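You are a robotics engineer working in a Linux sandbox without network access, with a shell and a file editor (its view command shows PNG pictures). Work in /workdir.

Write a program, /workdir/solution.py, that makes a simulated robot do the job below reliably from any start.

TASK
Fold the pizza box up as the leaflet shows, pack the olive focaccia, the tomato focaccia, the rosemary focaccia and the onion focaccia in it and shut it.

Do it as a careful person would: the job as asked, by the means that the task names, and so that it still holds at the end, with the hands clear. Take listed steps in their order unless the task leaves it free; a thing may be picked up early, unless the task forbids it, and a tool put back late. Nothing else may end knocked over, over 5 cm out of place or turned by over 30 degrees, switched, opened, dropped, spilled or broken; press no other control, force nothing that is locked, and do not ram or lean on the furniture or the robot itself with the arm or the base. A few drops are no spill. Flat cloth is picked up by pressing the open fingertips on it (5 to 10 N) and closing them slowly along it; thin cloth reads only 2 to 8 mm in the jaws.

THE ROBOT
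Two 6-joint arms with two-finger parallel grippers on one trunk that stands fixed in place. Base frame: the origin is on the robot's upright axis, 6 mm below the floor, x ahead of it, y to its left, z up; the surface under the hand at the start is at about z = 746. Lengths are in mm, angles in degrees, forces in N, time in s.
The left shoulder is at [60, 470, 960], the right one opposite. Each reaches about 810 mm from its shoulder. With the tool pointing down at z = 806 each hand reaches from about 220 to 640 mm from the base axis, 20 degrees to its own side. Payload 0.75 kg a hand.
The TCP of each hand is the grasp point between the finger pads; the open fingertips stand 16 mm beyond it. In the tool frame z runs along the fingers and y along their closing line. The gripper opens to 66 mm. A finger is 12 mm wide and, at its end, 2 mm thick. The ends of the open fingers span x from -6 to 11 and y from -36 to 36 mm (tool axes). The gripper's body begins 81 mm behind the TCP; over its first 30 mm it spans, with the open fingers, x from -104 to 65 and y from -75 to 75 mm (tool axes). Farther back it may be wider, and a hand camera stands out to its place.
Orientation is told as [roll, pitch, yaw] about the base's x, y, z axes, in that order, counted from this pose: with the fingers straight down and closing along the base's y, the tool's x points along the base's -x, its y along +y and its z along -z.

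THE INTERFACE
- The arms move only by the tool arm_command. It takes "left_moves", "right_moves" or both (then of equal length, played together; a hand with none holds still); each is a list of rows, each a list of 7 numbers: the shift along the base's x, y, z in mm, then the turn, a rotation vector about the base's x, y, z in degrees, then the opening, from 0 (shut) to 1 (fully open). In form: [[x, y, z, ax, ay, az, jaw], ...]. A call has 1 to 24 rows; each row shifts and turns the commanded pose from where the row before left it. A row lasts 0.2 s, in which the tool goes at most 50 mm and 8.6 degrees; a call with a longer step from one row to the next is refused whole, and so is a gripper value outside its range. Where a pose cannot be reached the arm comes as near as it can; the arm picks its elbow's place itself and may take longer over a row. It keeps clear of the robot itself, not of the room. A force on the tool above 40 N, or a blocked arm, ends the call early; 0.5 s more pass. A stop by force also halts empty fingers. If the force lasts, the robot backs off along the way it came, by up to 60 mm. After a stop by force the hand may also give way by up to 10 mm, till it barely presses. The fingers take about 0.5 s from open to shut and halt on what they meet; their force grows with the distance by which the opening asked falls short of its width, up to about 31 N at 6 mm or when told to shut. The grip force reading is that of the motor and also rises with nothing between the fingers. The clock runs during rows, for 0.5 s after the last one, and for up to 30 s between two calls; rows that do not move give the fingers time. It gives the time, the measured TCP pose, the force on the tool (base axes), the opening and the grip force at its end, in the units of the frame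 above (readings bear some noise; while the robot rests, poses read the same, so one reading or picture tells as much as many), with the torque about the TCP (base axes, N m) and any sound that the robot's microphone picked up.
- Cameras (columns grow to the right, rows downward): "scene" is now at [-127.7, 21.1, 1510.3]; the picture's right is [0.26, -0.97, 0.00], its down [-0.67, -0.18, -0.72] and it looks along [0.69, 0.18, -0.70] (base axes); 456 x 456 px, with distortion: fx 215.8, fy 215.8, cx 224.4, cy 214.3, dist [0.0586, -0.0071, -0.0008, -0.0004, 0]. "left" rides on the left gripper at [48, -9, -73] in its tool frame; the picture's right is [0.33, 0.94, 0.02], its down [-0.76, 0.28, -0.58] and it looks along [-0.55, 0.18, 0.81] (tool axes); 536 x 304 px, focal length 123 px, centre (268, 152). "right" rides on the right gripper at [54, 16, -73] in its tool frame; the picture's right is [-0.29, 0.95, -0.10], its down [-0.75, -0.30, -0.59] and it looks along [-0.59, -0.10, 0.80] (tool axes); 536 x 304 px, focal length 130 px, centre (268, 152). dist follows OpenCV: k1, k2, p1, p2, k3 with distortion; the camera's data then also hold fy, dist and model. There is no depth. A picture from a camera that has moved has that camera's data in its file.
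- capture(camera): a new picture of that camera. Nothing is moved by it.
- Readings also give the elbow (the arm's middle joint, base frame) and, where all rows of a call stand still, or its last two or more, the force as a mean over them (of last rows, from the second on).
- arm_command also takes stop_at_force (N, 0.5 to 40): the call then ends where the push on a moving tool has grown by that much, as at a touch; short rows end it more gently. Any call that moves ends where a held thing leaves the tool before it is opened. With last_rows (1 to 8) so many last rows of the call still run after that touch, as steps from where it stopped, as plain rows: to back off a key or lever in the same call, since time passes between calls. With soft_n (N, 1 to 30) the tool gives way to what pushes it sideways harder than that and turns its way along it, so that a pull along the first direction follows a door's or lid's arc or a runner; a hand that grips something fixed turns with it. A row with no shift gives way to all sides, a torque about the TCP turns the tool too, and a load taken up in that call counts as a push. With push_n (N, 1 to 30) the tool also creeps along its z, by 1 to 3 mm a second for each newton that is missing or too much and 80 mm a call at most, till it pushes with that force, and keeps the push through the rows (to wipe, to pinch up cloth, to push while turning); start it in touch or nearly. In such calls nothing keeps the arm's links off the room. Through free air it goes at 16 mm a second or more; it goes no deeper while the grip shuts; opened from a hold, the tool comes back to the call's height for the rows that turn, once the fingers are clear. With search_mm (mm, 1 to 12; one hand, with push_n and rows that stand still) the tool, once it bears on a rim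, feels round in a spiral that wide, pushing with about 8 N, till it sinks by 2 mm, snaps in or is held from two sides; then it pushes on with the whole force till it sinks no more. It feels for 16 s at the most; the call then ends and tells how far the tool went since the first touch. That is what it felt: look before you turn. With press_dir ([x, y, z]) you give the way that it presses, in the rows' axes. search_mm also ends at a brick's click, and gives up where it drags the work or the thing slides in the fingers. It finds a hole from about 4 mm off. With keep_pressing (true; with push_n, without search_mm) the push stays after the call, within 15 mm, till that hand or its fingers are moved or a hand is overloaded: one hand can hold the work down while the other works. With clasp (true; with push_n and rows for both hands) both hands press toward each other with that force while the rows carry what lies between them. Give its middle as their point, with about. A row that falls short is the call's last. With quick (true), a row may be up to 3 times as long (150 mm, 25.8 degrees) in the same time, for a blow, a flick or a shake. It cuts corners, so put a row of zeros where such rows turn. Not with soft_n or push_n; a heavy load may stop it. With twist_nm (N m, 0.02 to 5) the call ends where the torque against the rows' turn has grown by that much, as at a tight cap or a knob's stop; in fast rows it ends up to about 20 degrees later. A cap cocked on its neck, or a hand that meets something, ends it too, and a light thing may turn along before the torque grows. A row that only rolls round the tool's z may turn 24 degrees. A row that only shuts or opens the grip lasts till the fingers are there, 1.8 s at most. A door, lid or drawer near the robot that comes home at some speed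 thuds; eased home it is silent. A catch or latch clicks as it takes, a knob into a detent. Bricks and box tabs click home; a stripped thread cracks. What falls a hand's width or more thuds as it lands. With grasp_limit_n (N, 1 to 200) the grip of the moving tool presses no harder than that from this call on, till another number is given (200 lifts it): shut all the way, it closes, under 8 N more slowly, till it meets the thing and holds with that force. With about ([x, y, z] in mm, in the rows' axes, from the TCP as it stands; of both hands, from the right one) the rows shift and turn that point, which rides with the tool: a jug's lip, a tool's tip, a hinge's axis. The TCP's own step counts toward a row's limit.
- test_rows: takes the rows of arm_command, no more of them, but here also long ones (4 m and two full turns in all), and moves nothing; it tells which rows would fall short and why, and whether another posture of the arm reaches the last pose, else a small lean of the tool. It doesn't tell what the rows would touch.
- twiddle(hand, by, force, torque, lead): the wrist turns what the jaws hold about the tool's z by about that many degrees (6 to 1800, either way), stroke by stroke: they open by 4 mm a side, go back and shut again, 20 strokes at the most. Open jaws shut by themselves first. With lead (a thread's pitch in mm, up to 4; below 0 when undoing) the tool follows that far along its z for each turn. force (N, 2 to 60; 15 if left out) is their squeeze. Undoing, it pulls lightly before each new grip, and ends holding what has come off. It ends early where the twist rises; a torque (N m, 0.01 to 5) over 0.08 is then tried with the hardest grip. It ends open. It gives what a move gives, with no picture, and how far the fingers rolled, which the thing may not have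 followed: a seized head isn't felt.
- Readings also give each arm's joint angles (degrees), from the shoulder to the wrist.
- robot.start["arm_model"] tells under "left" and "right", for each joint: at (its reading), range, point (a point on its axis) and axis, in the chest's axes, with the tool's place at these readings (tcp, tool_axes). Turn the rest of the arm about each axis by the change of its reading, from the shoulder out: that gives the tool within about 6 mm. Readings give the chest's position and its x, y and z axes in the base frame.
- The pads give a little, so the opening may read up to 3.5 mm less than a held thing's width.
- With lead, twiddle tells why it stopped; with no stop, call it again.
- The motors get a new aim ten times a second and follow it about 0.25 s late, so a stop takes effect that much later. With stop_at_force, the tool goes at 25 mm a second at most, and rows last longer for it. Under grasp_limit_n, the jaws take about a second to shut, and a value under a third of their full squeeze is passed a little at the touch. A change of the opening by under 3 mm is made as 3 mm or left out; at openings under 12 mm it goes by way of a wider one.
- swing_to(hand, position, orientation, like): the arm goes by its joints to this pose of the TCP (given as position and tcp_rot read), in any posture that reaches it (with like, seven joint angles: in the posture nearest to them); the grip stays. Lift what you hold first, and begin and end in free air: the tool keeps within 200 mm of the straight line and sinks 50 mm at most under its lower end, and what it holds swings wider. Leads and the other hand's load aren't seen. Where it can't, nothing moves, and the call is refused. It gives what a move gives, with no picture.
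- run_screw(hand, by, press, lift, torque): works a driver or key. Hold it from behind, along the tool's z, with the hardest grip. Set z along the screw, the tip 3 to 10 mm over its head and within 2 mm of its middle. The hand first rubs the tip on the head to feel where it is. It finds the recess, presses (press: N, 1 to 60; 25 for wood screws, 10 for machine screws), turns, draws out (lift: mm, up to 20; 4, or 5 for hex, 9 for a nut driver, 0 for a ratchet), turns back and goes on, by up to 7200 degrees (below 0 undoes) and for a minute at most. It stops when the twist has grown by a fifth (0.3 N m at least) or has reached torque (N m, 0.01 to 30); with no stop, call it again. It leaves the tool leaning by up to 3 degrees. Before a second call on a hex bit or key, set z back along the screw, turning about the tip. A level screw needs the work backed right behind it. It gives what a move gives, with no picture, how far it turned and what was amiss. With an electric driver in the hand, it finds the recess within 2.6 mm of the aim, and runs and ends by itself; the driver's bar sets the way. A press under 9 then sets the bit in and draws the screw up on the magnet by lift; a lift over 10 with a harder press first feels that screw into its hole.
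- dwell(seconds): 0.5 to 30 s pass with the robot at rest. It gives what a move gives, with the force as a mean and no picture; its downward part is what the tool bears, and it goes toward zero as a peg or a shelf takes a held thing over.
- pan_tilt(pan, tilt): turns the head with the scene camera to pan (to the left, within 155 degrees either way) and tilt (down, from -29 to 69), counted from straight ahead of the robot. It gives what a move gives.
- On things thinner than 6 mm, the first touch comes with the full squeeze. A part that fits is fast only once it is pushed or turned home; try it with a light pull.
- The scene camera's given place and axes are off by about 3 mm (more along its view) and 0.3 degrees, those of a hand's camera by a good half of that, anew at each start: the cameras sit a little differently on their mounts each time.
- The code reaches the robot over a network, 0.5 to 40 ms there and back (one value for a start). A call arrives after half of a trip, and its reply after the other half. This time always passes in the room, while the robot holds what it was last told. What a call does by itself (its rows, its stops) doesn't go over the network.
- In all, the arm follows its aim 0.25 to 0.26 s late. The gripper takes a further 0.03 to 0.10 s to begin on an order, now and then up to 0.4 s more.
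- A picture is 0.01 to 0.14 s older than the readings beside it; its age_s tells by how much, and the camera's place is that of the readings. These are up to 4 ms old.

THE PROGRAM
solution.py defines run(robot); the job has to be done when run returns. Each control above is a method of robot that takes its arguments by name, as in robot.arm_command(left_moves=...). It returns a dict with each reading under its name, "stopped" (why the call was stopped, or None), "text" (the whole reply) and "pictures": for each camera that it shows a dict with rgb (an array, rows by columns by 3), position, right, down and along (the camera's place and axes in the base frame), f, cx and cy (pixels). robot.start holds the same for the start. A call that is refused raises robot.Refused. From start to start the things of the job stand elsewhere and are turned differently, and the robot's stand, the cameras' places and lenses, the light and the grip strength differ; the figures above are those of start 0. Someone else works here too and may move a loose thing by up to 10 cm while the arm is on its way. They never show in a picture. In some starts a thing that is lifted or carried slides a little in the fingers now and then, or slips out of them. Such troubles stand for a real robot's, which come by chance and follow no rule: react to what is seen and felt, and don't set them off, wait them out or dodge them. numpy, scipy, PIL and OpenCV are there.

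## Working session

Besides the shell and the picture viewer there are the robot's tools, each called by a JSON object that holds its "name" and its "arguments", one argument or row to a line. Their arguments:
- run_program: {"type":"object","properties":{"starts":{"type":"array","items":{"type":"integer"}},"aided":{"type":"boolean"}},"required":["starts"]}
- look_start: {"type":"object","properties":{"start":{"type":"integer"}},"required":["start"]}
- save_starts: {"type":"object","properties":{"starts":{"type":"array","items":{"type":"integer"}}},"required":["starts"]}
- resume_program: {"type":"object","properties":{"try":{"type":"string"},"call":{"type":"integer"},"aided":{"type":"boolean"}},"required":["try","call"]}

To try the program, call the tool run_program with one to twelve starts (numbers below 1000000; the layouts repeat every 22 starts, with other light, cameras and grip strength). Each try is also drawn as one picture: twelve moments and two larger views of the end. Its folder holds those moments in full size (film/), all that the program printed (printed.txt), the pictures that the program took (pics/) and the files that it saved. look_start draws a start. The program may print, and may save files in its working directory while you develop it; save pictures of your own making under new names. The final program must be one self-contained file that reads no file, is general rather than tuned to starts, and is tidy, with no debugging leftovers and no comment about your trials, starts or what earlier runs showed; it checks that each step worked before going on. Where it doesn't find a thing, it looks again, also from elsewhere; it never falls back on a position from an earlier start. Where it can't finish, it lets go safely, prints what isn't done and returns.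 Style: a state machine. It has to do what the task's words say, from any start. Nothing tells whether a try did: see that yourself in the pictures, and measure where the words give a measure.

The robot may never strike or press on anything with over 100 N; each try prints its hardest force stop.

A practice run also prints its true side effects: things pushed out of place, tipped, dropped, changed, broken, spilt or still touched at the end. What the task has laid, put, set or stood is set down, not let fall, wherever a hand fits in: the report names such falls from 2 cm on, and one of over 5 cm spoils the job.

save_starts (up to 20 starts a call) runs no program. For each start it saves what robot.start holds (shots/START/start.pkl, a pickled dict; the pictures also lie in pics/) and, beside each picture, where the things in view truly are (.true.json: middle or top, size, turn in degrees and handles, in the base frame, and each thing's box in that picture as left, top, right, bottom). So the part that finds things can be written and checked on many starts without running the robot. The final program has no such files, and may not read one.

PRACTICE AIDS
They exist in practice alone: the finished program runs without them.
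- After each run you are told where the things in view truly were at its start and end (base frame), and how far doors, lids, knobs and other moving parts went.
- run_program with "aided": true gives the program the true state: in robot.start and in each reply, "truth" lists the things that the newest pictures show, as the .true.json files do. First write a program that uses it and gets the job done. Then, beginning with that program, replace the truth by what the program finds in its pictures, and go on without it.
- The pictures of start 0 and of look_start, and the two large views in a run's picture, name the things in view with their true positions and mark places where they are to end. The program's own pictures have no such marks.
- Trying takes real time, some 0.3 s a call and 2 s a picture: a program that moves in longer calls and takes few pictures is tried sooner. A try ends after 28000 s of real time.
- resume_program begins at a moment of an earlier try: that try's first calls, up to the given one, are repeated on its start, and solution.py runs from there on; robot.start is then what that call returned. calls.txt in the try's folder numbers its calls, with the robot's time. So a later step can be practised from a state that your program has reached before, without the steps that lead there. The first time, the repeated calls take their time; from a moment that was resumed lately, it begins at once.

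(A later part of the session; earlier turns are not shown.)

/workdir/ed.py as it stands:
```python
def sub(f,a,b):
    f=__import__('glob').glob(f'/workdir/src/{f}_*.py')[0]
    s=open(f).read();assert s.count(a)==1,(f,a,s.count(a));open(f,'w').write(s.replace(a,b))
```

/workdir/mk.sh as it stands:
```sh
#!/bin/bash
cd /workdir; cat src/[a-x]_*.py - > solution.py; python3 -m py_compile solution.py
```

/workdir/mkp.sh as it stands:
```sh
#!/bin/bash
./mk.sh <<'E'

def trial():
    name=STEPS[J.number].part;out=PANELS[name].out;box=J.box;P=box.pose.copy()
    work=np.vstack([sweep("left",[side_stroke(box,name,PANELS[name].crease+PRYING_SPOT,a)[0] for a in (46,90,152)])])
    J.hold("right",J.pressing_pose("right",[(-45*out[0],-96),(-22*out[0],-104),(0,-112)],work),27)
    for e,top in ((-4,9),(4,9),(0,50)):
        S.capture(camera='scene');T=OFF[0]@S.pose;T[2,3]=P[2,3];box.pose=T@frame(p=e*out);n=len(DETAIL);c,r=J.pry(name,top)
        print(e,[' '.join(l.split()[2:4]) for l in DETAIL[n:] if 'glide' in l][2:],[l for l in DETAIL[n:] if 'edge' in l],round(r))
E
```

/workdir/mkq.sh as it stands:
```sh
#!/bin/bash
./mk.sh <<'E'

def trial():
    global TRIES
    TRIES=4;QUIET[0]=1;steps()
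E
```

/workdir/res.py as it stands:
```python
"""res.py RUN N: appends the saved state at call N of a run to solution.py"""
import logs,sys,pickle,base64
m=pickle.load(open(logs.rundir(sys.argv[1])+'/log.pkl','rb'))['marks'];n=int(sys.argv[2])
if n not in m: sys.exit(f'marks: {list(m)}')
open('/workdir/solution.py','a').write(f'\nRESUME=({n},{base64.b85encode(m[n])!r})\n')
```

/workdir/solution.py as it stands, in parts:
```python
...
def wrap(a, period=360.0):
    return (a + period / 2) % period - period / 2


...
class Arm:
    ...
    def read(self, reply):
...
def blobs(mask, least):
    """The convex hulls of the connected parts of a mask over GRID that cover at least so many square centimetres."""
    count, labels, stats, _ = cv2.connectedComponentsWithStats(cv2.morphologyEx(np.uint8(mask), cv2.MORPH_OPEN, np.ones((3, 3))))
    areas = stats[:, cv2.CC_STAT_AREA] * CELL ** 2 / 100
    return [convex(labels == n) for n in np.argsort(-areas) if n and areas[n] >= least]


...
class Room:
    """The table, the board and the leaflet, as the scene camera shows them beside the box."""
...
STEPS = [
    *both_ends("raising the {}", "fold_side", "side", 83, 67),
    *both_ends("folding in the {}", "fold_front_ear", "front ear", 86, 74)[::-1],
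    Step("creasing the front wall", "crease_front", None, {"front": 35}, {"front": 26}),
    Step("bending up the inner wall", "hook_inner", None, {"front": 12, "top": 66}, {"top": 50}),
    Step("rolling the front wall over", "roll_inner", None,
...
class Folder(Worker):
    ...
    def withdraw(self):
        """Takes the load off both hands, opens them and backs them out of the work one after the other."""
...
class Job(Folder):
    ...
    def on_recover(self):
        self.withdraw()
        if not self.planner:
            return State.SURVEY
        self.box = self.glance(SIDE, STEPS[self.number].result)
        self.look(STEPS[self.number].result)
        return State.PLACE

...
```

```bash
cd /workdir; sed -n 1371,1720p solution.py
```

```text
    def look(self, doubtful=None, trust=3):
        """Measures the box with the cameras of the free hands, after a close look at a doubtful panel."""
        free, doubtful = [hand for hand in SIDE if hand not in self.busy], doubtful or {}
        for _ in range(2):
            spots = [apply(self.box.place(name), PANELS[name].outline.mean(0)) for name in doubtful]
            shots = [self.shoot(self.hover(spot, free)) for spot in spots[:1]]
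            for hand in sorted(free, key=lambda hand: hand not in [shot.camera for shot in shots]):
                self.arms.move(hand, *self.route(hand, self.lookout(hand)), jaw=1, push=ZERO)
            shots += [self.shoot(camera) for camera in (*free, "scene")]
            box, match = measure(self.box, shots, doubtful, trust)
            if match > GOOD_MATCH:
                self.box = box
                return
            self.park(*free)
            self.box = search_table(self.shoot("scene"), self.box, self.box.yaw() + np.arange(-88, 90, 4), 170)[0]
        raise Trouble("the box was not recognised")


# ---------------------------------------------------------------- working the card

class Folder(Worker):
    """Holds, shifts, folds, packs and shuts the box."""

    def land(self, hand, pose, jaw, clear=60.0):
        """Comes down on a surface expected at pose; returns the force reading from before the touch."""
        arms, arm = self.arms, self.arms[hand]
        self.approach(hand, raised(pose, clear), jaw)
        arms.reach(hand, raised(pose, 16), speed=18)
        idle, lag, depth = arm.force, min(0, arm.lag()[2]), np.clip(8 / arm.stiffness()[2, 2], 1.8, 3)
        for drop in [16 + depth] + 5 * [depth + 1]:
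            arms.nudge(hand, -drop * EZ, speed=4)
            if lag - arm.lag()[2] > depth:
                return idle
        raise Trouble(f"the {hand} hand found nothing under it")

    def pressing_pose(self, hand, spots, avoid, places=()):
        """The easiest way to put the shut fingertips on one of the spots of the box and to stay there as it goes to places."""
        spots = np.array([[*spot, CARD / 2] for spot in spots])
        walls = self.box.balls()
        walls = walls[walls[:, 2] > self.box.pose[2, 3] + 12]
        options = []
        for rank, spot in enumerate(spots):
            R, costs = attitudes(hand, apply(self.box.pose, spot))
            poses = np.array([tip_at(apply(place, spot), R) for place in (self.box.pose, *places)])
            costs += self.crowding(hand, poses, 0, avoid).max(0) + 2 * excess(14 - gap(hull(hand, poses[0], 0), walls)) + 3 * rank
            options.append((costs.min(), poses[0, costs.argmin()]))
        return min(options, key=lambda option: option[0])[1]

    def propping_pose(self, side, avoid):
        """The easiest way to press the left fingertips on the base so that their flank keeps a side from tipping in."""
        out = PANELS[side].out
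        R, costs = attitudes("left", apply(self.box.pose, 85 * out))
        flanks = apply(frame(self.box.pose[:3, :3].T @ R), FINGERS)
        overhang = np.where(flanks[..., 2] < SIDE_HEIGHT - 2, flanks @ out, 0).max(1)
        poses = tip_at(apply(self.box.pose, (107 - overhang[:, None]) * out + 32 * EY + CARD / 2 * EZ), R)
        costs += 4 * excess(abs(overhang - 30) - 13) + cramp(gap(hull("left", poses)[:, 14:], self.box.balls()))
        return poses[(costs + self.crowding("left", poses, 0, avoid)).argmin()]

    def hold(self, hand, pose, force):
        """Presses the box on the table."""
        arms, idle = self.arms, self.land(hand, pose, 0, 70)
        arms.move(hand, raised(arms[hand].pose, -1), push=-force * EZ)
        arms.bear(hand, -force * EZ, idle)

    def let_go(self, *hands, up=70.0):
        arms = self.arms
        arms.play({h: arms.steps(h, [raised(arms[h].pose, height) for height in (2, up)], push=ZERO, speed=12) for h in hands})
        self.busy -= set(hands)

    def withdraw(self):
        """Takes the load off both hands, opens them and backs them out of the work one after the other."""
        arms = self.arms
        arms.play({h: arms.steps(h, [arms[h].pose], push=ZERO) for h in SIDE}, grasp_limit_n=200)
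        for hand in SIDE:
            arm = arms[hand]
            if hand in self.busy:
                self.busy.remove(hand)
                arms.move(hand, jaw=min(1, arm.width / OPENING + 0.25))
                arms.move(hand, drawn_back(arm.goal, 50), raised(drawn_back(arm.goal, 70), 30), speed=8)

    def shifting_path(self, target):
        """Places of the box on its way to a target, round the things in between."""
        shares = np.linspace(0, 1, 9)
        straight = np.array([blend(self.box.pose, target, s) for s in shares])
        bows = np.array(list(itertools.product((0, -25, -50, -80, 25), (0, 25, 50, -25), [0])))
        paths = frame(p=bows[:, None] * np.sin(np.pi * shares)[:, None]) @ straight
        rims = apply(paths, apply(inverse(self.box.pose), self.box.balls()[:, :3]))
        costs = cramp(self.room.gap(np.insert(rims, 3, 5, -1))) + excess(BODY_FRONT + 10 - rims[..., 0].min(-1))
        return paths[(costs.max(1) + np.linalg.norm(bows, axis=1) / 5).argmin(), 1:]

    def shove(self, path):
        """Moves the fingertips of both hands in step, so that the blank under them passes through a row of places."""
        arms = self.arms
        tracks = {h: apply(np.array([self.box.pose, *path]) @ inverse(self.box.pose) @ arms[h].goal, TIP) for h in SIDE}
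        far = max(np.linalg.norm(np.diff(track, axis=0), axis=1).sum() for track in tracks.values())
        shares, knots = np.linspace(0, 1, int(far / 9) + 3)[1:], np.linspace(0, 1, len(path) + 1)
        arms.play({h: [(tip_at(place, arms[h].goal[:3, :3]), 0.0, arms[h].push) for place in interp1d(knots, track, axis=0)(shares)]
                   for h, track in tracks.items()})
        self.box = Box(path[-1], self.box.angle)

    def drag(self, target):
        """Slides the flat blank over the table with a fingertip of each hand on it."""
        arms = self.arms
        spots = {"right": [(0, -110), (-50, -110), (-50, -160)], "left": [(0, 190), (0, 240), (-50, 200), (50, 240)]}
        for hand in spots:
            avoid = self.other_arm(hand)[:None if self.busy else 0]
            self.land(hand, self.pressing_pose(hand, spots[hand], avoid, [target]), 0, 70)
            arms.move(hand, raised(arms[hand].pose, -5), push=-4 * EZ)
        self.shove(self.shifting_path(target))
        self.box = self.glance(SIDE)
        with contextlib.suppress(Trouble):
            self.shove(target[None])
        self.let_go(*SIDE)

    def hold_front(self):
        """Takes the finished front wall between the right fingers."""
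        if "right" not in self.busy:
            grip = self.easiest("right", [front_grip(self.box, lean) for lean in GRIP_LEANS], lambda pose: [pose])
            self.approach("right", drawn_back(grip, 55), 0.6)
            self.arms.reach("right", grip, speed=15)
            self.arms.move("right", jaw=0)
            if not 5 < self.arms["right"].width < 14:
                raise Trouble("the front wall is not between the fingers")
            self.arms.move("right", push=-8 * EZ)

    def release_front(self):
        if "right" in self.busy:
            self.arms.move("right", self.arms["right"].pose, jaw=0.5, push=ZERO)
            self.let_go("right")

    def slide(self, target):
        """Slides the box over the table by a standing side."""
        self.release_front()
        arms, box = self.arms, self.box
        moves, options = self.shifting_path(target) @ inverse(box.pose), []
        ends = [end for name, end in ENDS.items() if box.angle[f"{name} side"] > 60]
        for hand, end, along, pitch, lean, flip in itertools.product(SIDE, ends, (-35, 0, 35), (0, 15, 30), (6, -6), (0, 180)):
            grip = side_grip(box, end, along, -SIDE[hand] * pitch, lean) @ frame(rz(flip))
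            cost = effort(self.room, hand, np.array([grip, *moves @ grip]), 0.7) + cramp(gap(hull(hand, grip)[14:], box.balls()))
            options.append((cost + pitch / 15 + abs(along) / 30 - lean / 3 + abs(joints_for(hand, grip)[5]) / 60, hand, grip))
        _, hand, grip = min(options, key=lambda option: option[0])
        self.park(OTHER[hand])
        self.approach(hand, raised(grip, 50), 0.7)
        arms.reach(hand, grip, speed=15)
        arms.pinch(hand)
        arms.reach(hand, *moves @ arms[hand].pose, speed=12)
        self.box = Box(target, box.angle)
        arms.move(hand, jaw=0.6)
        self.let_go(hand)

    def pry(self, name, top=50):
        """Presses a pad against the edge of a flat side and takes it up by friction, so that it stays off the table.

        Returns the crease as it was felt, and the angle reached."""
        arms, box, arm, holder = self.arms, self.box, self.arms["left"], self.arms["right"]
        out, crease, length = PANELS[name].out, PANELS[name].crease + PRYING_SPOT, SIDE_HEIGHT
        lifting = 156 * CREASE_MOMENT / length
        squeeze, held = 3 * lifting, holder.push

        def felt():
            return apply(inverse(box.pose), arm.tip(prying_tool(name)[1]))

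        def go(place, push, speed=3):
            arms.play({"left": arms.steps("left", [prying_pose(box, name, place)], push=box.way(push), speed=speed),
                       "right": arms.steps("right", [], push=held + box.way(-0.7 * (push @ out) * out))})

        self.land("left", prying_pose(box, name, crease + (length + 10) * out - CARD / 2 * EZ), 1)
        crease[2] = felt()[2]
        for before, height in ((12, 5), (9, 2.6), (6.5, 1.4), (3.5, 0.8)):
            go(crease + (length + before) * out + height * EZ, ZERO, 2)
            if 5 < before < 10:
                arm.learn()
        anchor = holder.tip()
        for share in (0.4, 0.5, 0.6, 0.7, 0.8):
            reach = (felt() - crease) @ out
            go(crease + reach * out, -share * squeeze * out - EZ)
            if share > 0.4 and reach - (felt() - crease) @ out < 0.7:
                break
        go(crease + (felt() - crease) @ out * out, -squeeze * out - EZ)
        crease[:2] = (felt() - length * out)[:2]
        lead, radius, reached = 1.5, length, 0.0
        for angle in np.array([0.15, 0.4, 0.7, 1]) * top:
            ray, across = out * cosd(angle) + EZ * sind(angle), EZ * cosd(angle) - out * sind(angle)
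            go(crease + radius * ray + lead * across, lifting * min(1, angle / 16) * across - squeeze * ray, length / 16)
            off = felt() - crease
            if np.hypot(off @ out, off[2]) < length - 14 or box.way(ray) @ arm.force < 0.3 * squeeze:
                break
            reached = atan2d(off[2], off @ out)
            lead, radius = np.clip(lead - 0.6 * off @ across, -3, 8), min(radius, off @ ray + 3)
        go(crease + (length + 12) * out + (off[2] + 8) * EZ, ZERO, 7)
        return crease + CARD / 2 * EZ + (holder.tip() - anchor) @ box.way(out) * out, reached

    def fold_side(self, name, over=152):
        arms, box, out = self.arms, self.box, PANELS[name].out
        crease, start = PANELS[name].crease + PRYING_SPOT, box.angle[name] - 3
        work = np.vstack([sweep("left", [side_stroke(box, name, crease, a)[0] for a in (46, 90, over)]),
                          [[*apply(box.pose, 90 * out + [0, y, 20]), 10] for y in (-90, -125)]])
        self.hold("right", self.pressing_pose("right", [(-45 * out[0], -96), (-22 * out[0], -104), (0, -112)], work), 27)
        if start < 12:
            crease, reached = self.pry(name)
            if reached < 28:
                raise Trouble(f"the finger slipped off the {name}")
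            start = 0.6 * reached - 8
        stroke = functools.partial(side_stroke, box, name, crease)
        outside = frame(p=box.way(12 * out)) @ stroke(start)[0]
        if "left" not in self.busy:
            self.approach("left", raised(outside, 60), 1)
        arms.move("left", outside, speed=8)
        angles = [start] + [a for a in (50, 70, 90, 112, 134, over, over) if a > start]
        arms.follow("left", [[stroke(t) for t in (a, (a + b) / 2, b)] for a, b in zip(angles, angles[1:])])
        arms.wait(3)
        back = [stroke(t)[0] for t in (over, 120, 100, 82, 66)]
        arms.move("left", *back, raised(back[-1], 25), push=ZERO, speed=7)
        self.let_go(*SIDE)

    def ear_stroke(self, hand, name):
        """Maps the angle of an ear to the easiest pose of the hand that pushes it."""
        avoid = self.other_arm(hand)[:None if OTHER[hand] in self.busy else 0]
        options, costs = attitudes(hand, apply(self.box.pose, PANELS[name].crease))
        poses = np.array([[ear_pose(self.box, name, R, *at) for at in ((0, 14), (90, 0), (155, 0))] for R in options])
        return functools.partial(ear_pose, self.box, name, options[(costs + self.crowding(hand, poses, 0, avoid).max(1)).argmin()])

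    def fold_ear(self, hand, name, over):
        arms, pose_at, start = self.arms, self.ear_stroke(hand, name), self.box.angle[name]
        self.approach(hand, raised(pose_at(start, 14), 45), 0)
        arms.reach(hand, pose_at(start, 14), speed=15)
        arms.move(hand, *map(pose_at, np.linspace(start, over, 12)), speed=7)
        arms.settle(hand, tries=1)
        arms.wait(3)
        arms.move(hand, *map(pose_at, np.linspace(over, 75, 6)), raised(pose_at(75), 45), speed=10)
        self.busy.remove(hand)

    def fold_front_ear(self, name):
        work = sweep("right", map(self.ear_stroke("right", name), (0, 60, 155)))
        self.hold("left", self.propping_pose(PANELS[name].parent, work), 19)
        self.fold_ear("right", name, 156)
        self.let_go("left")

    def fold_back_ear(self, name):
        self.hold_front()
        self.fold_ear("left", name, 168)

    def crease_front(self, _, top=72):
        arms = self.arms
        poses = np.array([[tipping_stroke(self.box, end, angle)[0] for angle in (0, top)] for end in (1, -1)])
        costs = effort(self.room, "left", poses) + lid_cramp(self.box.pose, poses[:, 1])
        stroke = functools.partial(tipping_stroke, self.box, 1 if costs[0] < costs[1] + 3 else -1)
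        self.hold("right", self.pressing_pose("right", [(0, -99)], sweep("left", [stroke(0)[0], stroke(top)[0]])), 19)
        self.approach("left", raised(stroke(0)[0], 50), 1)
        arms.reach("left", stroke(0)[0], speed=15)
        arms.pinch("left", grasp_limit_n=18)
        arms.follow("left", legs(stroke, np.linspace(0, top, 4)), 8, 4)
        arms.wait(2)
        arms.move("right", arms["right"].pose, push=-6 * EZ)
        arms.move("left", *[stroke(a)[0] for a in np.linspace(top, 0.6 * top - 6, 4)], push=ZERO, speed=10)
        self.let_go("right", up=30)
        arms.nudge("right", self.box.way([0, -60, 110]))
        arms.move("left", *[stroke(a)[0] for a in np.linspace(0.6 * top - 6, 0, 4)], speed=10)
        arms.move("left", jaw=1, grasp_limit_n=200)
        self.let_go("left")

    def hook_inner(self, _, low=10, top=135):
        """Bends the top crease while the front wall is pinned down, so that no other crease gives way."""
        arms, box, front = self.arms, self.box, self.box.angle["front"]
        start = front + box.angle["top"] + box.angle["inner"]
        lean = self.easiest("right", GRIP_LEANS, lambda lean: [hooking_stroke(box, lean, low, slope)[0] for slope in (start, top)])
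        stroke, behind = functools.partial(hooking_stroke, box, lean, low), hooking_stroke(box, lean, front, start - 3)[0]
        for hand, pose in (("right", behind), ("left", pinning_pose(box, front + 12))):
            self.approach(hand, drawn_back(pose, 55), 0)
            arms.reach(hand, pose, speed=15)
        arms.play({"left": arms.steps("left", [pinning_pose(box, low)], push=box.way(-14 * ray_at(low + 90)), speed=3),
                   "right": arms.chain("right", [stroke(start + 18)], 3)})
        arms.follow("right", legs(stroke, np.linspace(start + 18, top, 4)), most=6,
                    after=lambda: arms.move("left", push=box.way(-12 * ray_at(low + 90))))
        arms.wait(3)
        arms.move("right", *[stroke(slope)[0] for slope in (110, 85, 65)], push=ZERO, speed=10)
        arms.play({h: arms.steps(h, [drawn_back(raised(arms[h].pose, 20), 55)], push=ZERO, speed=12) for h in SIDE})
        self.busy.clear()

    def roll_inner(self, _, upright=84):
        arms, box, start = self.arms, self.box, self.box.angle["front"]
        leans = self.easiest("right", ROLL_LEANS, functools.partial(rolling_poses, box))
        stroke, before = functools.partial(rolling_stroke, box, leans), rolling_poses(box, leans)[0]
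        work = sweep("right", [stroke(upright, slope)[0] for slope in (0, 235)])
        self.hold("left", self.pressing_pose("left", [(0, 35), (-30, 40), (0, 50)], work), 18)
        self.approach("right", drawn_back(before, 60), 1)
        arms.reach("right", before, speed=15)
        arms.follow("right", legs(stroke, np.linspace(start, upright, 4)), most=6)
        for slopes in ([122, 122, 150, 168, 182, 135], [135, 165, 186, 205, 222, 238]):
            arms.follow("right", legs(functools.partial(stroke, upright), slopes), most=7)
        self.latch_front(leans[0])
        arms.move("right", front_grip(box, leans[0]), push=-4 * EZ)
        self.let_go("left")
        self.release_front()

    def latch_front(self, lean):
        """Squeezes the rolled wall while lifting its tabs over the base, then strokes them down into their slots."""
        arms, arm = self.arms, self.arms["right"]
        arms.sounds.clear()
        arms.follow("right", [[(front_grip(self.box, lean, 28, 0, height), 28 / OPENING, -4 * EZ)] for height in (13, 8)], 3, 7)
        for rock in (3, -6, 10, -6, 13, -7) + 6 * (16, -8):
            arms.move("right", front_grip(self.box, lean, min(arm.width, 20), rock, 8), jaw=0, push=ZERO, speed=3)
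            if "click" in "".join(arms.sounds):
                return
        raise Trouble("the tabs did not click into their slots")

    def raise_back(self, _):
        self.hold_front()
        arms, grip, pose_at = self.arms, self.arms["right"].goal, functools.partial(raising_pose, self.box)
        nod = about(turn(self.box.way(13 * EX)), apply(self.box.pose, PANELS["front"].crease))
        self.approach("left", frame(p=self.box.way(45 * EY)) @ drawn_back(pose_at(8), 45), 1)
        arms.move("right", nod @ grip, push=-3 * EZ, speed=3)
        arms.reach("left", pose_at(8), speed=15)
        arms.move("right", grip, push=-8 * EZ, speed=3)
        arms.move("left", *map(pose_at, np.linspace(8, 103, 12)), speed=18)
        arms.wait(2)
        arms.move("left", *map(pose_at, np.linspace(103, 40, 8)), drawn_back(pose_at(40), 50), speed=18)
        self.busy.remove("left")

    def twist_rim(self, name, over=124):
        """Grips a wing or the flap and turns it over."""
        arms, start, grip = self.arms, self.box.angle[name], functools.partial(twisting_pose, self.box, name)
        self.approach("left", drawn_back(grip(start), 70), 1)
        arms.reach("left", grip(start), speed=20)
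        arms.pinch("left")
        arms.move("left", *map(grip, np.linspace(start, over, 9)), speed=10)
        arms.wait(3)
        arms.move("left", *map(grip, np.linspace(over, 72, 4)), speed=10)
        arms.move("left", jaw=0.3)
        arms.move("left", drawn_back(grip(72), 70))
        self.busy.remove("left")

    def flatten_wing(self, name):
        """Squeezes a standing wing flat against the lid, so that it springs back only to upright."""
        arms, jaws = self.arms, functools.partial(flattening_pose, self.box, name)
        astride = jaws(30, 14, below=7)
        entry = [drawn_back(jaws(30, 14, below=below), back) for below, back in ((19, 100), (15, 65), (8, 35))]
        self.approach("left", entry[0], 1)
        arms.reach("left", *entry, astride, jaws(41, 30), speed=12)
        arms.move("left", jaws(41, 63), speed=6)
        for twist, inward, jaw in ((33, 60, 0.55), (24, 54, 0.28), (6, 46, 0)):
            arms.move("left", jaws(twist, inward, jaw), jaw=jaw, speed=4)
        arms.wait(3)
        flat = arms["left"].width < 14
        arms.move("left", jaws(20, 40), jaw=1, speed=8)
        arms.move("left", astride, *entry[::-1], speed=20)
        self.busy.remove("left")
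        if not flat:
            raise Trouble(f"the {name} did not fold flat")
```

```bash
cd /workdir; sed -n 1721,2000p solution.py
```

```text
    def fold_wing(self, name):
        self.hold_front()
        if self.box.angle[name] < 55:
            self.twist_rim(name)
            self.box = self.box.folded({name: 69})
        self.flatten_wing(name)

    def fold_flap(self, _):
        self.hold_front()
        self.twist_rim("flap")

    def grips(self, piece, slot):
        """The easiest grip on a focaccia, and the pose that then sets it in its slot."""
        picks = [(piece_grip(piece @ frame(rz(end)), pitch, roll), pitch, abs(roll) / 1.5 + abs(pitch) / 10)
                 for end in (0, 180) for pitch in range(-15, 26, 5) for roll in (0, 6, -6, 12, -12)]
        poses, pitches, costs = map(np.array, zip(*picks))
        leans = np.array(slot_pitches(slot))
        drops = np.array([piece_grip(slot_pose(self.box, slot), lean) for lean in leans])
        total = (costs + unease("right", poses))[:, None] + unease("right", drops) + (pitches[:, None] - leans) ** 2 / 25
        pick, drop = np.unravel_index(total.argmin(), total.shape)
        return poses[pick], raised(drops[drop], 15 * abs(sind(pitches[pick] - leans[drop])))

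    def pick_up(self, piece, slot):
        """Takes a close look at a focaccia and grips it; returns the poses that set it back and in its slot."""
        arms = self.arms
        for _ in range(3):
            self.travel("right", raised(self.grips(piece, slot)[0], 85), 1)
            seen = [pose for pose, _ in self.pieces_near(piece[:3, 3], 140) if apart(pose, piece) < 32]
            if not seen:
                raise Trouble("a focaccia is no longer where it was")
            aimed, piece = piece, seen[0]
            if apart(piece, aimed) < 10:
                break
        grip, drop = self.grips(piece, slot)
        self.travel("right", raised(grip, 50), 0.92)
        self.busy.add("right")
        arms.reach("right", raised(grip, 26), speed=12)
        arms.reach("right", grip, speed=8)
        arms.move("right", jaw=0, grasp_limit_n=3.5)
        arms.wait(0.7)
        self.check_load()
        return grip, drop

    def check_load(self):
        if not 31 < self.arms["right"].width < 52:
            raise Trouble("the focaccia is not between the fingers")

    def set_down(self, pose):
        """Carries the focaccia to where the hand is in a pose, and leaves it there."""
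        arms, arm = self.arms, self.arms["right"]
        arms.move("right", raised(arm.goal, 70), speed=12)
        self.check_load()
        self.travel("right", raised(pose, 70), below=12)
        arms.reach("right", raised(pose, 26), speed=12)
        self.check_load()
        arms.reach("right", pose, speed=6)
        arms.move("right", jaw=(arm.width + 9) / OPENING)
        arms.move("right", drawn_back(pose, 25), raised(drawn_back(pose, 25), 50), speed=10, grasp_limit_n=200)
        self.busy.remove("right")

    def take_stock(self):
        """Looks into the box. Returns the slots in which a focaccia is seen, and the focaccias that lie in the way."""
        seen, strays = set(), []
        for piece, _ in self.pieces_under(self.box.pose[:3, 3]):
            place = apply(inverse(self.box.pose), piece[:3, 3])[:2]
            slot = min(SLOTS, key=lambda slot: np.linalg.norm(slot - place))
            if slot in self.filled or (np.abs(place) > np.abs(slot) - 8).all():
                seen.add(slot)
            else:
                strays.append(piece)
        return seen, strays

    def next_piece(self):
        """The pose of the focaccia beside the box whose kind is next in turn, or None if none is found."""
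        wanted = list(HUES.values())[min(len(self.filled), len(HUES) - 1):]
        pieces = self.gather(len(wanted), self.room.search_spots())
        if not pieces:
            return None
        return pieces[linear_sum_assignment(cdist(wanted, [piece.hue for piece in pieces], "sqeuclidean"))[1][0]].pose

    def pack(self, _):
        self.release_front()
        for _ in range(2 * len(SLOTS)):
            seen, strays = self.take_stock()
            slot = min(SLOTS, key=lambda slot: (slot in self.filled, slot in seen))
            if slot in self.filled & seen:
                return
            piece = strays[0] if strays else self.next_piece()
            if piece is None:
                break
            back, drop = self.pick_up(piece, slot)
            try:
                self.set_down(drop)
            except Trouble:
                self.check_load()
                self.set_down(back)
                raise
            self.filled.add(slot)
        if len(self.filled | seen) < len(SLOTS):
            raise Trouble("a focaccia was not found")

    def shut_lid(self, _):
        self.release_front()
        arms, box, start = self.arms, self.box, self.box.angle["back"] + self.box.angle["lid"] - 5
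        fence, stroke = functools.partial(fence_pose, box), functools.partial(closing_stroke, box)

        def check_lid():
            if np.linalg.norm(arms["left"].force) > 22:
                raise Trouble("the lid is caught on its way")

        def lead(slopes, speed):
            arms.follow("left", legs(stroke, slopes), speed, 4, check_lid)

        self.approach("right", fence(-101.5, -43, 85, 52), 0.4)
        arms.reach("right", fence(-101.5, -43, 46, 52), speed=12)
        arms.move("right", fence(-101.5, -43, 43, 52))
        arms.move("right", jaw=0)
        arms.move("right", push=-12 * EZ)
        self.approach("left", drawn_back(stroke(start)[0], 55), 1)
        arms.reach("left", stroke(start)[0], speed=15)
        lead([start, 60, 90, 110, 124, 136], 10)
        arms.move("right", jaw=0.3, push=ZERO)
        arms.move("right", fence(-101.5, -80, 62, 52), fence(-90, -108, 62, 52), fence(-20, -105, 40), fence(-20, -93, 36), jaw=1, speed=15)
        lead([136, 148, 162], 5)
        arms.reach("right", fence(-20, -108, 44), fence(-20, -108, 74), fence(-20, -98, 73), speed=8)
        tuck = [[(fence(-20, y, z), 1.0, box.way(load * EY))] for y, z, load in ((-84, 68, 3), (-70, 62, 6), (-70, 62, 6))]
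        arms.follow("right", tuck, 3, 6)
        lead([162, 170], 4)
        arms.move("right", fence(-20, -100, 62), fence(-20, -100, 40), fence(-20, -92, 36), push=ZERO, speed=10)
        lead([170, 176, 181], 4)
        arms.move("left", push=box.way([0, -3, -16]))
        arms.wait(5)
        self.let_go("left", up=110)
        arms.move("right", fence(-20, -105, 40))
        self.let_go("right")


# ---------------------------------------------------------------- the state machine

State = enum.Enum("State", "SURVEY PLACE WORK CHECK RECOVER GIVE_UP DONE END")
TRIES = 5


class Job(Folder):
    """For each step of the leaflet: places the box, works on it and checks the result before going on."""

    def __init__(self, robot):
        super().__init__(robot)
        self.planner, self.reason = None, ""
        self.number = self.tries = self.shifts = 0

    def on_survey(self):
        self.survey()
        self.planner = Planner(self.room)
        self.look()
        return State.PLACE

    def on_place(self):
        target = self.planner.better_place(self.number, self.box.pose)
        if target is None or self.shifts >= 2:
            return State.WORK
        self.shifts += 1
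        (self.slide if self.number else self.drag)(target)
        self.look()
        return State.PLACE

    def on_work(self):
        step, self.shifts = STEPS[self.number], 0
        getattr(self, step.skill)(step.part)
        return State.CHECK

    def on_check(self):
        step = STEPS[self.number]
        self.box = self.box.folded(step.result)
        self.look(dict.fromkeys(step.least, 0), trust=12)
        for name, least in step.least.items():
            if self.box.angle[name] < least:
                raise Trouble(f"the {name} is folded by only {self.box.angle[name]:.0f} degrees")
        self.number, self.tries = self.number + 1, 0
        return State.PLACE if self.number < len(STEPS) else State.DONE

    def on_recover(self):
        self.withdraw()
        if not self.planner:
            return State.SURVEY
        self.box = self.glance(SIDE, STEPS[self.number].result)
        self.look(STEPS[self.number].result)
        return State.PLACE

    def on_give_up(self):
        with contextlib.suppress(Trouble, self.robot.Refused):
            self.withdraw()
        print(f"Stopped because {self.reason}. Not done: {', '.join(step.name for step in STEPS[self.number:])}.")
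        return State.END

    def on_done(self):
        print("The box is folded, holds the four focaccias and is shut.")
        return State.END

    def run(self, state=State.SURVEY):
        while state != State.END:
            try:
                state = getattr(self, "on_" + state.name.lower())()
            except (Trouble, self.robot.Refused) as trouble:
                self.reason, self.tries = str(trouble), self.tries + 1
                state = State.RECOVER if self.tries < TRIES else State.GIVE_UP


def run(robot):
    Job(robot).run()
```

```bash
cd /workdir; cat src/m_job.py | sed -n 40,79p; cat final.py
```

```text
        step = STEPS[self.number]
        self.box = self.box.folded(step.result)
        self.look(dict.fromkeys(step.least, 0), trust=12)
        note('did')
        for name, least in step.least.items():
            if self.box.angle[name] < least:
                raise Trouble(f"the {name} is folded by only {self.box.angle[name]:.0f} degrees")
        self.number, self.tries = self.number + 1, 0
        return State.PLACE if self.number < len(STEPS) else State.DONE

    def on_recover(self):
        self.withdraw()
        if not self.planner:
            return State.SURVEY
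        self.box = self.glance(SIDE, STEPS[self.number].result)
        self.look(STEPS[self.number].result)
        return State.PLACE

    def on_give_up(self):
        with contextlib.suppress(Trouble, self.robot.Refused):
            self.withdraw()
        print(f"Stopped because {self.reason}. Not done: {', '.join(step.name for step in STEPS[self.number:])}.")
        return State.END

    def on_done(self):
        print("The box is folded, holds the four focaccias and is shut.")
        return State.END

    def run(self, state=State.SURVEY):
        while state != State.END:
            try:
                state = getattr(self, "on_" + state.name.lower())()
            except (Trouble, self.robot.Refused) as trouble:
                self.reason, self.tries = str(trouble), self.tries + 1
                note('TROUBLE ' + self.reason[:90])
                state = State.RECOVER if self.tries < TRIES else State.GIVE_UP


def run(robot):
    Job(robot).run()
"""builds the final solution.py"""
import glob,re,py_compile
s='\n\n\n'.join(open(f).read().strip('\n') for f in sorted(glob.glob('/workdir/src/[a-w]_*.py')))+'\n'
s=re.sub(r'(?m)^ +note\(.*\n','',s);assert 'note(' not in s
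open('/workdir/solution.py','w').write(s);py_compile.compile('/workdir/solution.py',doraise=True);print(s.count('\n'),'lines; longest',max(map(len,s.split('\n'))))
```

```bash
cd /workdir; python3 - <<'E'
from ed import sub
sub('m','''    def on_recover(self):
        self.withdraw()
''','''    def on_recover(self):
        print(f"Starting over with {STEPS[self.number].name} because {self.reason}.")
        self.withdraw()
''')
sub('m','TRIES = 5','TRIES = 6')
E
grep -n "TRIES" mkq.sh mk.sh res.py mkp.sh
python3 final.py
python3 - <<'E'
import ast,re,collections
s=open('solution.py').read();t=ast.parse(s)
words=collections.Counter(re.findall(r'[A-Za-z_]\w*',s))
for n in ast.walk(t):
    if isinstance(n,(ast.FunctionDef,ast.ClassDef)) and words[n.name]<2: print('def',n.name)
    if isinstance(n,(ast.Import,ast.ImportFrom)):
        for a in n.names:
            if words[a.asname or a.name]<2: print('imp',a.name)
for n in t.body:
    if isinstance(n,ast.Assign):
        for m in ast.walk(n.targets[0]):
            if isinstance(m,ast.Name) and words[m.id]<2: print('const',m.id)
for f in ast.walk(t):
    if isinstance(f,ast.FunctionDef):
        st={m.id for m in ast.walk(f) if isinstance(m,ast.Name) and isinstance(m.ctx,ast.Store)}|{a.arg for a in f.args.args}
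        ld={m.id for m in ast.walk(f) if isinstance(m,ast.Name) and isinstance(m.ctx,ast.Load)}
        u=st-ld-{'_','self'}
        if u: print(f.name,u)
at={m.attr for m in ast.walk(t) if isinstance(m,ast.Attribute) and isinstance(m.ctx,ast.Store)}
al={m.attr for m in ast.walk(t) if isinstance(m,ast.Attribute) and isinstance(m.ctx,ast.Load)}
print(at-al)
E
cp -r src src_092; cp solution.py final_092.py
```

```text
mkq.sh:5:    global TRIES
mkq.sh:6:    TRIES=4;QUIET[0]=1;steps()
1932 lines; longest 148
def wrap
def __getitem__
def on_survey
def on_place
def on_work
def on_check
def on_recover
def on_give_up
def on_done
blobs {'count'}
{'pieces'}
```

```bash
cd /workdir; grep -n "wrap(" src/*.py *.py | grep -v "^final_\|^solution" | cut -c1-120 | head -20; grep -n "\.pieces\b" src/*.py | head
```

```text
src/a_head.py:44:def wrap(a, period=360.0):
src/x_dev.py:66:        P=k.pop('piece');N,(F,_)=min(food().items() or [('?',(P,0))],key=lambda f:apart(f[1][0],P));D=in
src/x_dev.py:70:            if abs(D[1,3])<120: t+=f" {n}{D[:3,3]}{wrap(atan2d(D[1,0],D[0,0])-90,180):.0f}"+(f"t{tr['til
fe.py:15:                sc,p=found[m[0]];E=inverse(f)@p;tp.append((sc,i,k));err.append((E[0,3],E[1,3],wrap(atan2d(E[1,0
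src/f_room.py:105:        self.pieces = pieces
src/x_dev.py:88:        J.room=Room.__new__(Room);J.room.__dict__.update(m['room']);J.room.furnish(J.room.pieces)
```

```bash
cd /workdir; python3 - <<'E'
from ed import sub
sub('a','''def wrap(a, period=360.0):
    return (a + period / 2) % period - period / 2


''','')
sub('f','''        self.pieces = pieces
''','')
sub('f','count, labels, stats, _ =','_, labels, stats, _ =')
s=open('src/x_dev.py').read()
s='''def wrap(a, period=360.0):
    return (a + period / 2) % period - period / 2
_furnish=Room.furnish
def _f(self,pieces):
    self.pieces=pieces;_furnish(self,pieces)
Room.furnish=_f
'''+s
open('src/x_dev.py','w').write(s)
E
python3 final.py; rm -r src_092; cp -r src src_092; cp solution.py final_092.py
```

```text
1927 lines; longest 148
```

{"name": "run_program", "arguments": {
  "starts": [110,111,112,113,114,115,116,117,118,119,120]
}}

```text
start 110: the program ran to its end; ended at 1749 s after 872 calls; force stops 0; side effects: none; picture: runs/092_start110/film.png
truly, at the start (base frame, mm): pizza box middle [386.0, 265.0, 748.0], turned -14.0 degrees; olive focaccia middle [342.0, -114.0, 770.0], turned -11.0 degrees; pizza box inside top [387.0, 267.0, 749.0], turned -14.0 degrees; tomato focaccia middle [394.0, -64.0, 770.0], turned 48.0 degrees; rosemary focaccia middle [465.0, -85.0, 770.0], turned -84.0 degrees; onion focaccia middle [404.0, -181.0, 770.0], turned -129.0 degrees; serving board middle [404.0, -99.0, 753.0], turned 144.0 degrees; pizza box front wall middle [361.0, 162.0, 748.0], turned to -0.0 degrees (shut 90.0, open 0.0); pizza box wall top middle [355.0, 136.0, 748.0], turned to -0.0 degrees (shut 90.0, open 0.0); pizza box left front ear middle [239.0, 191.0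, 748.0], turned to -0.0 degrees (shut 90.0, open 0.0); pizza box inner wall middle [348.0, 110.0, 748.0], turned to -0.0 degrees (shut 90.0, open 0.0); pizza box left side middle [264.0, 295.0, 748.0], turned to 0.0 degrees (shut 90.0, open 0.0); pizza box right front ear middle [483.0, 131.0, 748.0], turned to -0.0 degrees (shut 90.0, open 0.0); pizza box right side middle [508.0, 235.0, 748.0], turned to 0.0 degrees (shut 90.0, open 0.0); pizza box back wall middle [412.0, 368.0, 748.0], turned to -0.0 degrees (shut 90.0, open 0.0); pizza box left back ear middle [290.0, 397.0, 748.0], turned to 0.0 degrees (shut 90.0, open 0.0)
truly, at the end (base frame, mm): pizza box middle [391.0, 201.0, 748.0], turned -4.0 degrees; pizza box wall top middle [386.0, 123.0, 796.0], turned to 84.6 degrees (shut 90.0, open 0.0); pizza box lid flap middle [386.0, 131.0, 777.0], turned to 87.7 degrees (shut 90.0, open 0.0); pizza box front wall middle [385.0, 120.0, 772.0], turned to 89.4 degrees (shut 90.0, open 0.0); pizza box inner wall middle [386.0, 127.0, 773.0], turned to 94.5 degrees (shut 90.0, open 0.0); pizza box left lid wing middle [298.0, 211.0, 778.0], turned to 101.0 degrees (shut 90.0, open 0.0); pizza box lid middle [392.0, 208.0, 797.0], turned to 91.9 degrees (shut 90.0, open 0.0); pizza box left side middle [290.0, 208.0, 772.0], turned to 89.7 degrees (shut 90.0, open 0.0); pizza box back wall middle [397.0, 284.0, 772.0], turned to 87.6 degrees (shut 90.0, open 0.0); pizza box right side middle [492.0, 195.0, 772.0], turned to 89.7 degrees (shut 90.0, open 0.0); serving board middle [426.0, -103.0, 753.0], turned 134.0 degrees
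truly, parts that move: pizza box front wall turns from 90 (shut) to 0 (open) degrees: -0 at the start, -0.1 to 91.4 on the way, 89.4 at the end; pizza box wall top turns from 90 (shut) to 0 (open) degrees: -0 at the start, -1.7 to 98.6 on the way, 84.6 at the end; pizza box left front ear turns from 90 (shut) to 0 (open) degrees: -0 at the start, -33.2 to 171.4 on the way, 89.6 at the end; pizza box inner wall turns from 90 (shut) to 0 (open) degrees: -0 at the start, -1.3 to 108.7 on the way, 94.5 at the end; pizza box left side turns from 90 (shut) to 0 (open) degrees: 0 at the start, 0 to 149.9 on the way, 89.7 at the end; pizza box right front ear turns from 90 (shut) to 0 (open) degrees: -0 at the start, -15.8 to 146.5 on the way, 89.6 at the end; pizza box right side turns from 90 (shut) to 0 (open) degrees: 0 at the start, 0 to 143.4 on the way, 89.7 at the end; pizza box back wall turns from 90 (shut) to 0 (open) degrees: -0 at the start, -1.7 to 90.7 on the way, 87.6 at the end
Starting over with raising the far side because stopped in row 3 (right hand): the arm was blocked (hand on something outside); the commanded pose is now the measured one.
Starting over with creasing the front wall because the front is folded by only 14 degrees.
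The box is folded, holds the four focaccias and is shut.

start 111: the program ran to its end; ended at 1576 s after 750 calls; force stops 0; side effects: tomato focaccia broken; picture: runs/092_start111/film.png
truly, at the start (base frame, mm): pizza box middle [329.0, 178.0, 740.0], turned -3.0 degrees; olive focaccia middle [541.0, -69.0, 762.0], turned 117.0 degrees; pizza box inside top [329.0, 180.0, 742.0], turned -3.0 degrees; tomato focaccia middle [457.0, -201.0, 762.0], turned 95.0 degrees; rosemary focaccia middle [576.0, -173.0, 762.0], turned 74.0 degrees; onion focaccia middle [447.0, -108.0, 762.0], turned -21.0 degrees; serving board middle [504.0, -144.0, 745.0], turned -65.0 degrees; pizza box inner wall middle [320.0, 19.0, 740.0], turned to -0.0 degrees (shut 90.0, open 0.0); pizza box wall top middle [321.0, 45.0, 740.0], turned to -0.0 degrees (shut 90.0, open 0.0); pizza box right front ear middle [448.0, 64.0, 740.0], turned to -0.0 degrees (shut 90.0, open 0.0); pizza box front wall middle [323.0, 73.0, 740.0], turned to -0.0 degrees (shut 90.0, open 0.0); pizza box left front ear middle [197.0, 78.0, 740.0], turned to -0.0 degrees (shut 90.0, open 0.0); pizza box left side middle [203.0, 185.0, 740.0], turned to 0.0 degrees (shut 90.0, open 0.0); pizza box back wall middle [334.0, 284.0, 740.0], turned to -0.0 degrees (shut 90.0, open 0.0); pizza box left back ear middle [209.0, 290.0, 740.0], turned to 0.0 degrees (shut 90.0, open 0.0); pizza box right side middle [454.0, 171.0, 740.0], turned to 0.0 degrees (shut 90.0, open 0.0)
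truly, at the end (base frame, mm): pizza box middle [382.0, 77.0, 740.0], turned -3.0 degrees; pizza box wall top middle [378.0, -2.0, 788.0], turned to 90.9 degrees (shut 90.0, open 0.0); pizza box lid flap middle [378.0, 7.0, 769.0], turned to 87.0 degrees (shut 90.0, open 0.0); pizza box front wall middle [378.0, -5.0, 764.0], turned to 89.4 degrees (shut 90.0, open 0.0); pizza box inner wall middle [378.0, 2.0, 765.0], turned to 88.4 degrees (shut 90.0, open 0.0); pizza box left lid wing middle [288.0, 85.0, 770.0], turned to 99.7 degrees (shut 90.0, open 0.0); pizza box lid middle [382.0, 84.0, 788.0], turned to 92.5 degrees (shut 90.0, open 0.0); pizza box left side middle [280.0, 81.0, 764.0], turned to 89.5 degrees (shut 90.0, open 0.0); pizza box back wall middle [385.0, 159.0, 764.0], turned to 87.4 degrees (shut 90.0, open 0.0); pizza box right side middle [483.0, 72.0, 764.0], turned to 89.5 degrees (shut 90.0, open 0.0); serving board middle [505.0, -142.0, 745.0], turned -65.0 degrees; leaflet middle [658.0, 288.0, 871.0], turned -85.0 degrees
truly, parts that move: pizza box inner wall turns from 90 (shut) to 0 (open) degrees: -0 at the start, -0 to 109.8 on the way, 88.4 at the end; pizza box wall top turns from 90 (shut) to 0 (open) degrees: -0 at the start, -0 to 121.3 on the way, 90.9 at the end; pizza box right front ear turns from 90 (shut) to 0 (open) degrees: -0 at the start, -11.1 to 150.7 on the way, 89.6 at the end; pizza box front wall turns from 90 (shut) to 0 (open) degrees: -0 at the start, -0 to 90.6 on the way, 89.4 at the end; pizza box left front ear turns from 90 (shut) to 0 (open) degrees: -0 at the start, -28.1 to 151 on the way, 89.6 at the end; pizza box left side turns from 90 (shut) to 0 (open) degrees: 0 at the start, 0 to 148.5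 on the way, 89.5 at the end; pizza box back wall turns from 90 (shut) to 0 (open) degrees: -0 at the start, -1.5 to 90.6 on the way, 87.4 at the end; pizza box left back ear turns from 90 (shut) to 0 (open) degrees: 0 at the start, -28.4 to 161.2 on the way, 89.4 at the end
Starting over with packing the focaccias because the focaccia is not between the fingers.
Starting over with packing the focaccias because the focaccia is not between the fingers.
The box is folded, holds the four focaccias and is shut.

start 112: the program ran to its end; ended at 1348 s after 668 calls; force stops 0; side effects: none; picture: runs/092_start112/film.png
truly, at the start (base frame, mm): pizza box middle [349.0, 39.0, 732.0], turned -9.0 degrees; olive focaccia middle [582.0, -261.0, 754.0], turned 118.0 degrees; pizza box inside top [349.0, 41.0, 734.0], turned -9.0 degrees; tomato focaccia middle [548.0, -138.0, 754.0], turned -117.0 degrees; rosemary focaccia middle [505.0, -203.0, 754.0], turned -36.0 degrees; onion focaccia middle [615.0, -192.0, 754.0], turned 158.0 degrees; pizza box back wall middle [365.0, 144.0, 732.0], turned to -0.0 degrees (shut 90.0, open 0.0); pizza box left side middle [225.0, 58.0, 732.0], turned to 0.0 degrees (shut 90.0, open 0.0); pizza box left back ear middle [241.0, 162.0, 732.0], turned to 0.0 degrees (shut 90.0, open 0.0); pizza box right side middle [473.0, 20.0, 732.0], turned to 0.0 degrees (shut 90.0, open 0.0); pizza box front wall middle [333.0, -66.0, 732.0], turned to -0.0 degrees (shut 90.0, open 0.0); pizza box right back ear middle [489.0, 124.0, 732.0], turned to 0.0 degrees (shut 90.0, open 0.0); pizza box lid middle [380.0, 243.0, 732.0], turned to 0.0 degrees (shut 90.0, open 0.0); pizza box wall top middle [329.0, -93.0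, 732.0], turned to -0.0 degrees (shut 90.0, open 0.0); pizza box left front ear middle [209.0, -48.0, 732.0], turned to -0.0 degrees (shut 90.0, open 0.0); pizza box left lid wing middle [267.0, 263.0, 732.0], turned to 0.0 degrees (shut 90.0, open 0.0)
truly, at the end (base frame, mm): pizza box wall top middle [371.0, -57.0, 780.0], turned to 91.0 degrees (shut 90.0, open 0.0); pizza box front wall middle [371.0, -60.0, 757.0], turned to 89.4 degrees (shut 90.0, open 0.0); pizza box inner wall middle [372.0, -53.0, 757.0], turned to 88.2 degrees (shut 90.0, open 0.0); pizza box lid flap middle [372.0, -49.0, 754.0], turned to 86.9 degrees (shut 90.0, open 0.0); pizza box lid middle [375.0, 27.0, 777.0], turned to 93.1 degrees (shut 90.0, open 0.0); pizza box left lid wing middle [281.0, 28.0, 759.0], turned to 100.0 degrees (shut 90.0, open 0.0); pizza box left side middle [273.0, 25.0, 757.0], turned to 89.5 degrees (shut 90.0, open 0.0); pizza box back wall middle [378.0, 103.0, 757.0], turned to 89.4 degrees (shut 90.0, open 0.0); pizza box right side middle [476.0, 17.0, 757.0], turned to 89.5 degrees (shut 90.0, open 0.0); serving board middle [566.0, -195.0, 737.0], turned -31.0 degrees; leaflet middle [718.0, 218.0, 864.0], turned -85.0 degrees
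truly, parts that move: pizza box back wall turns from 90 (shut) to 0 (open) degrees: -0 at the start, -1.4 to 90.7 on the way, 89.4 at the end; pizza box left side turns from 90 (shut) to 0 (open) degrees: 0 at the start, 0 to 145.9 on the way, 89.5 at the end; pizza box left back ear turns from 90 (shut) to 0 (open) degrees: 0 at the start, -22.1 to 166.2 on the way, 89.5 at the end; pizza box right side turns from 90 (shut) to 0 (open) degrees: 0 at the start, 0 to 143.5 on the way, 89.5 at the end; pizza box front wall turns from 90 (shut) to 0 (open) degrees: -0 at the start, -0 to 91.2 on the way, 89.4 at the end; pizza box right back ear turns from 90 (shut) to 0 (open) degrees: 0 at the start, -16 to 159.8 on the way, 89.5 at the end; pizza box lid turns from 90 (shut) to 0 (open) degrees: 0 at the start, -4.8 to 93.1 on the way, 93.1 at the end; pizza box wall top turns from 90 (shut) to 0 (open) degrees: -0 at the start, -0 to 120 on the way, 91 at the end
Starting over with folding in the far wing because the far wing did not fold flat.
The box is folded, holds the four focaccias and is shut.

start 113: the program ran to its end; ended at 1598 s after 802 calls; force stops 1, the hardest at 41 N; side effects: none; picture: runs/092_start113/film.png
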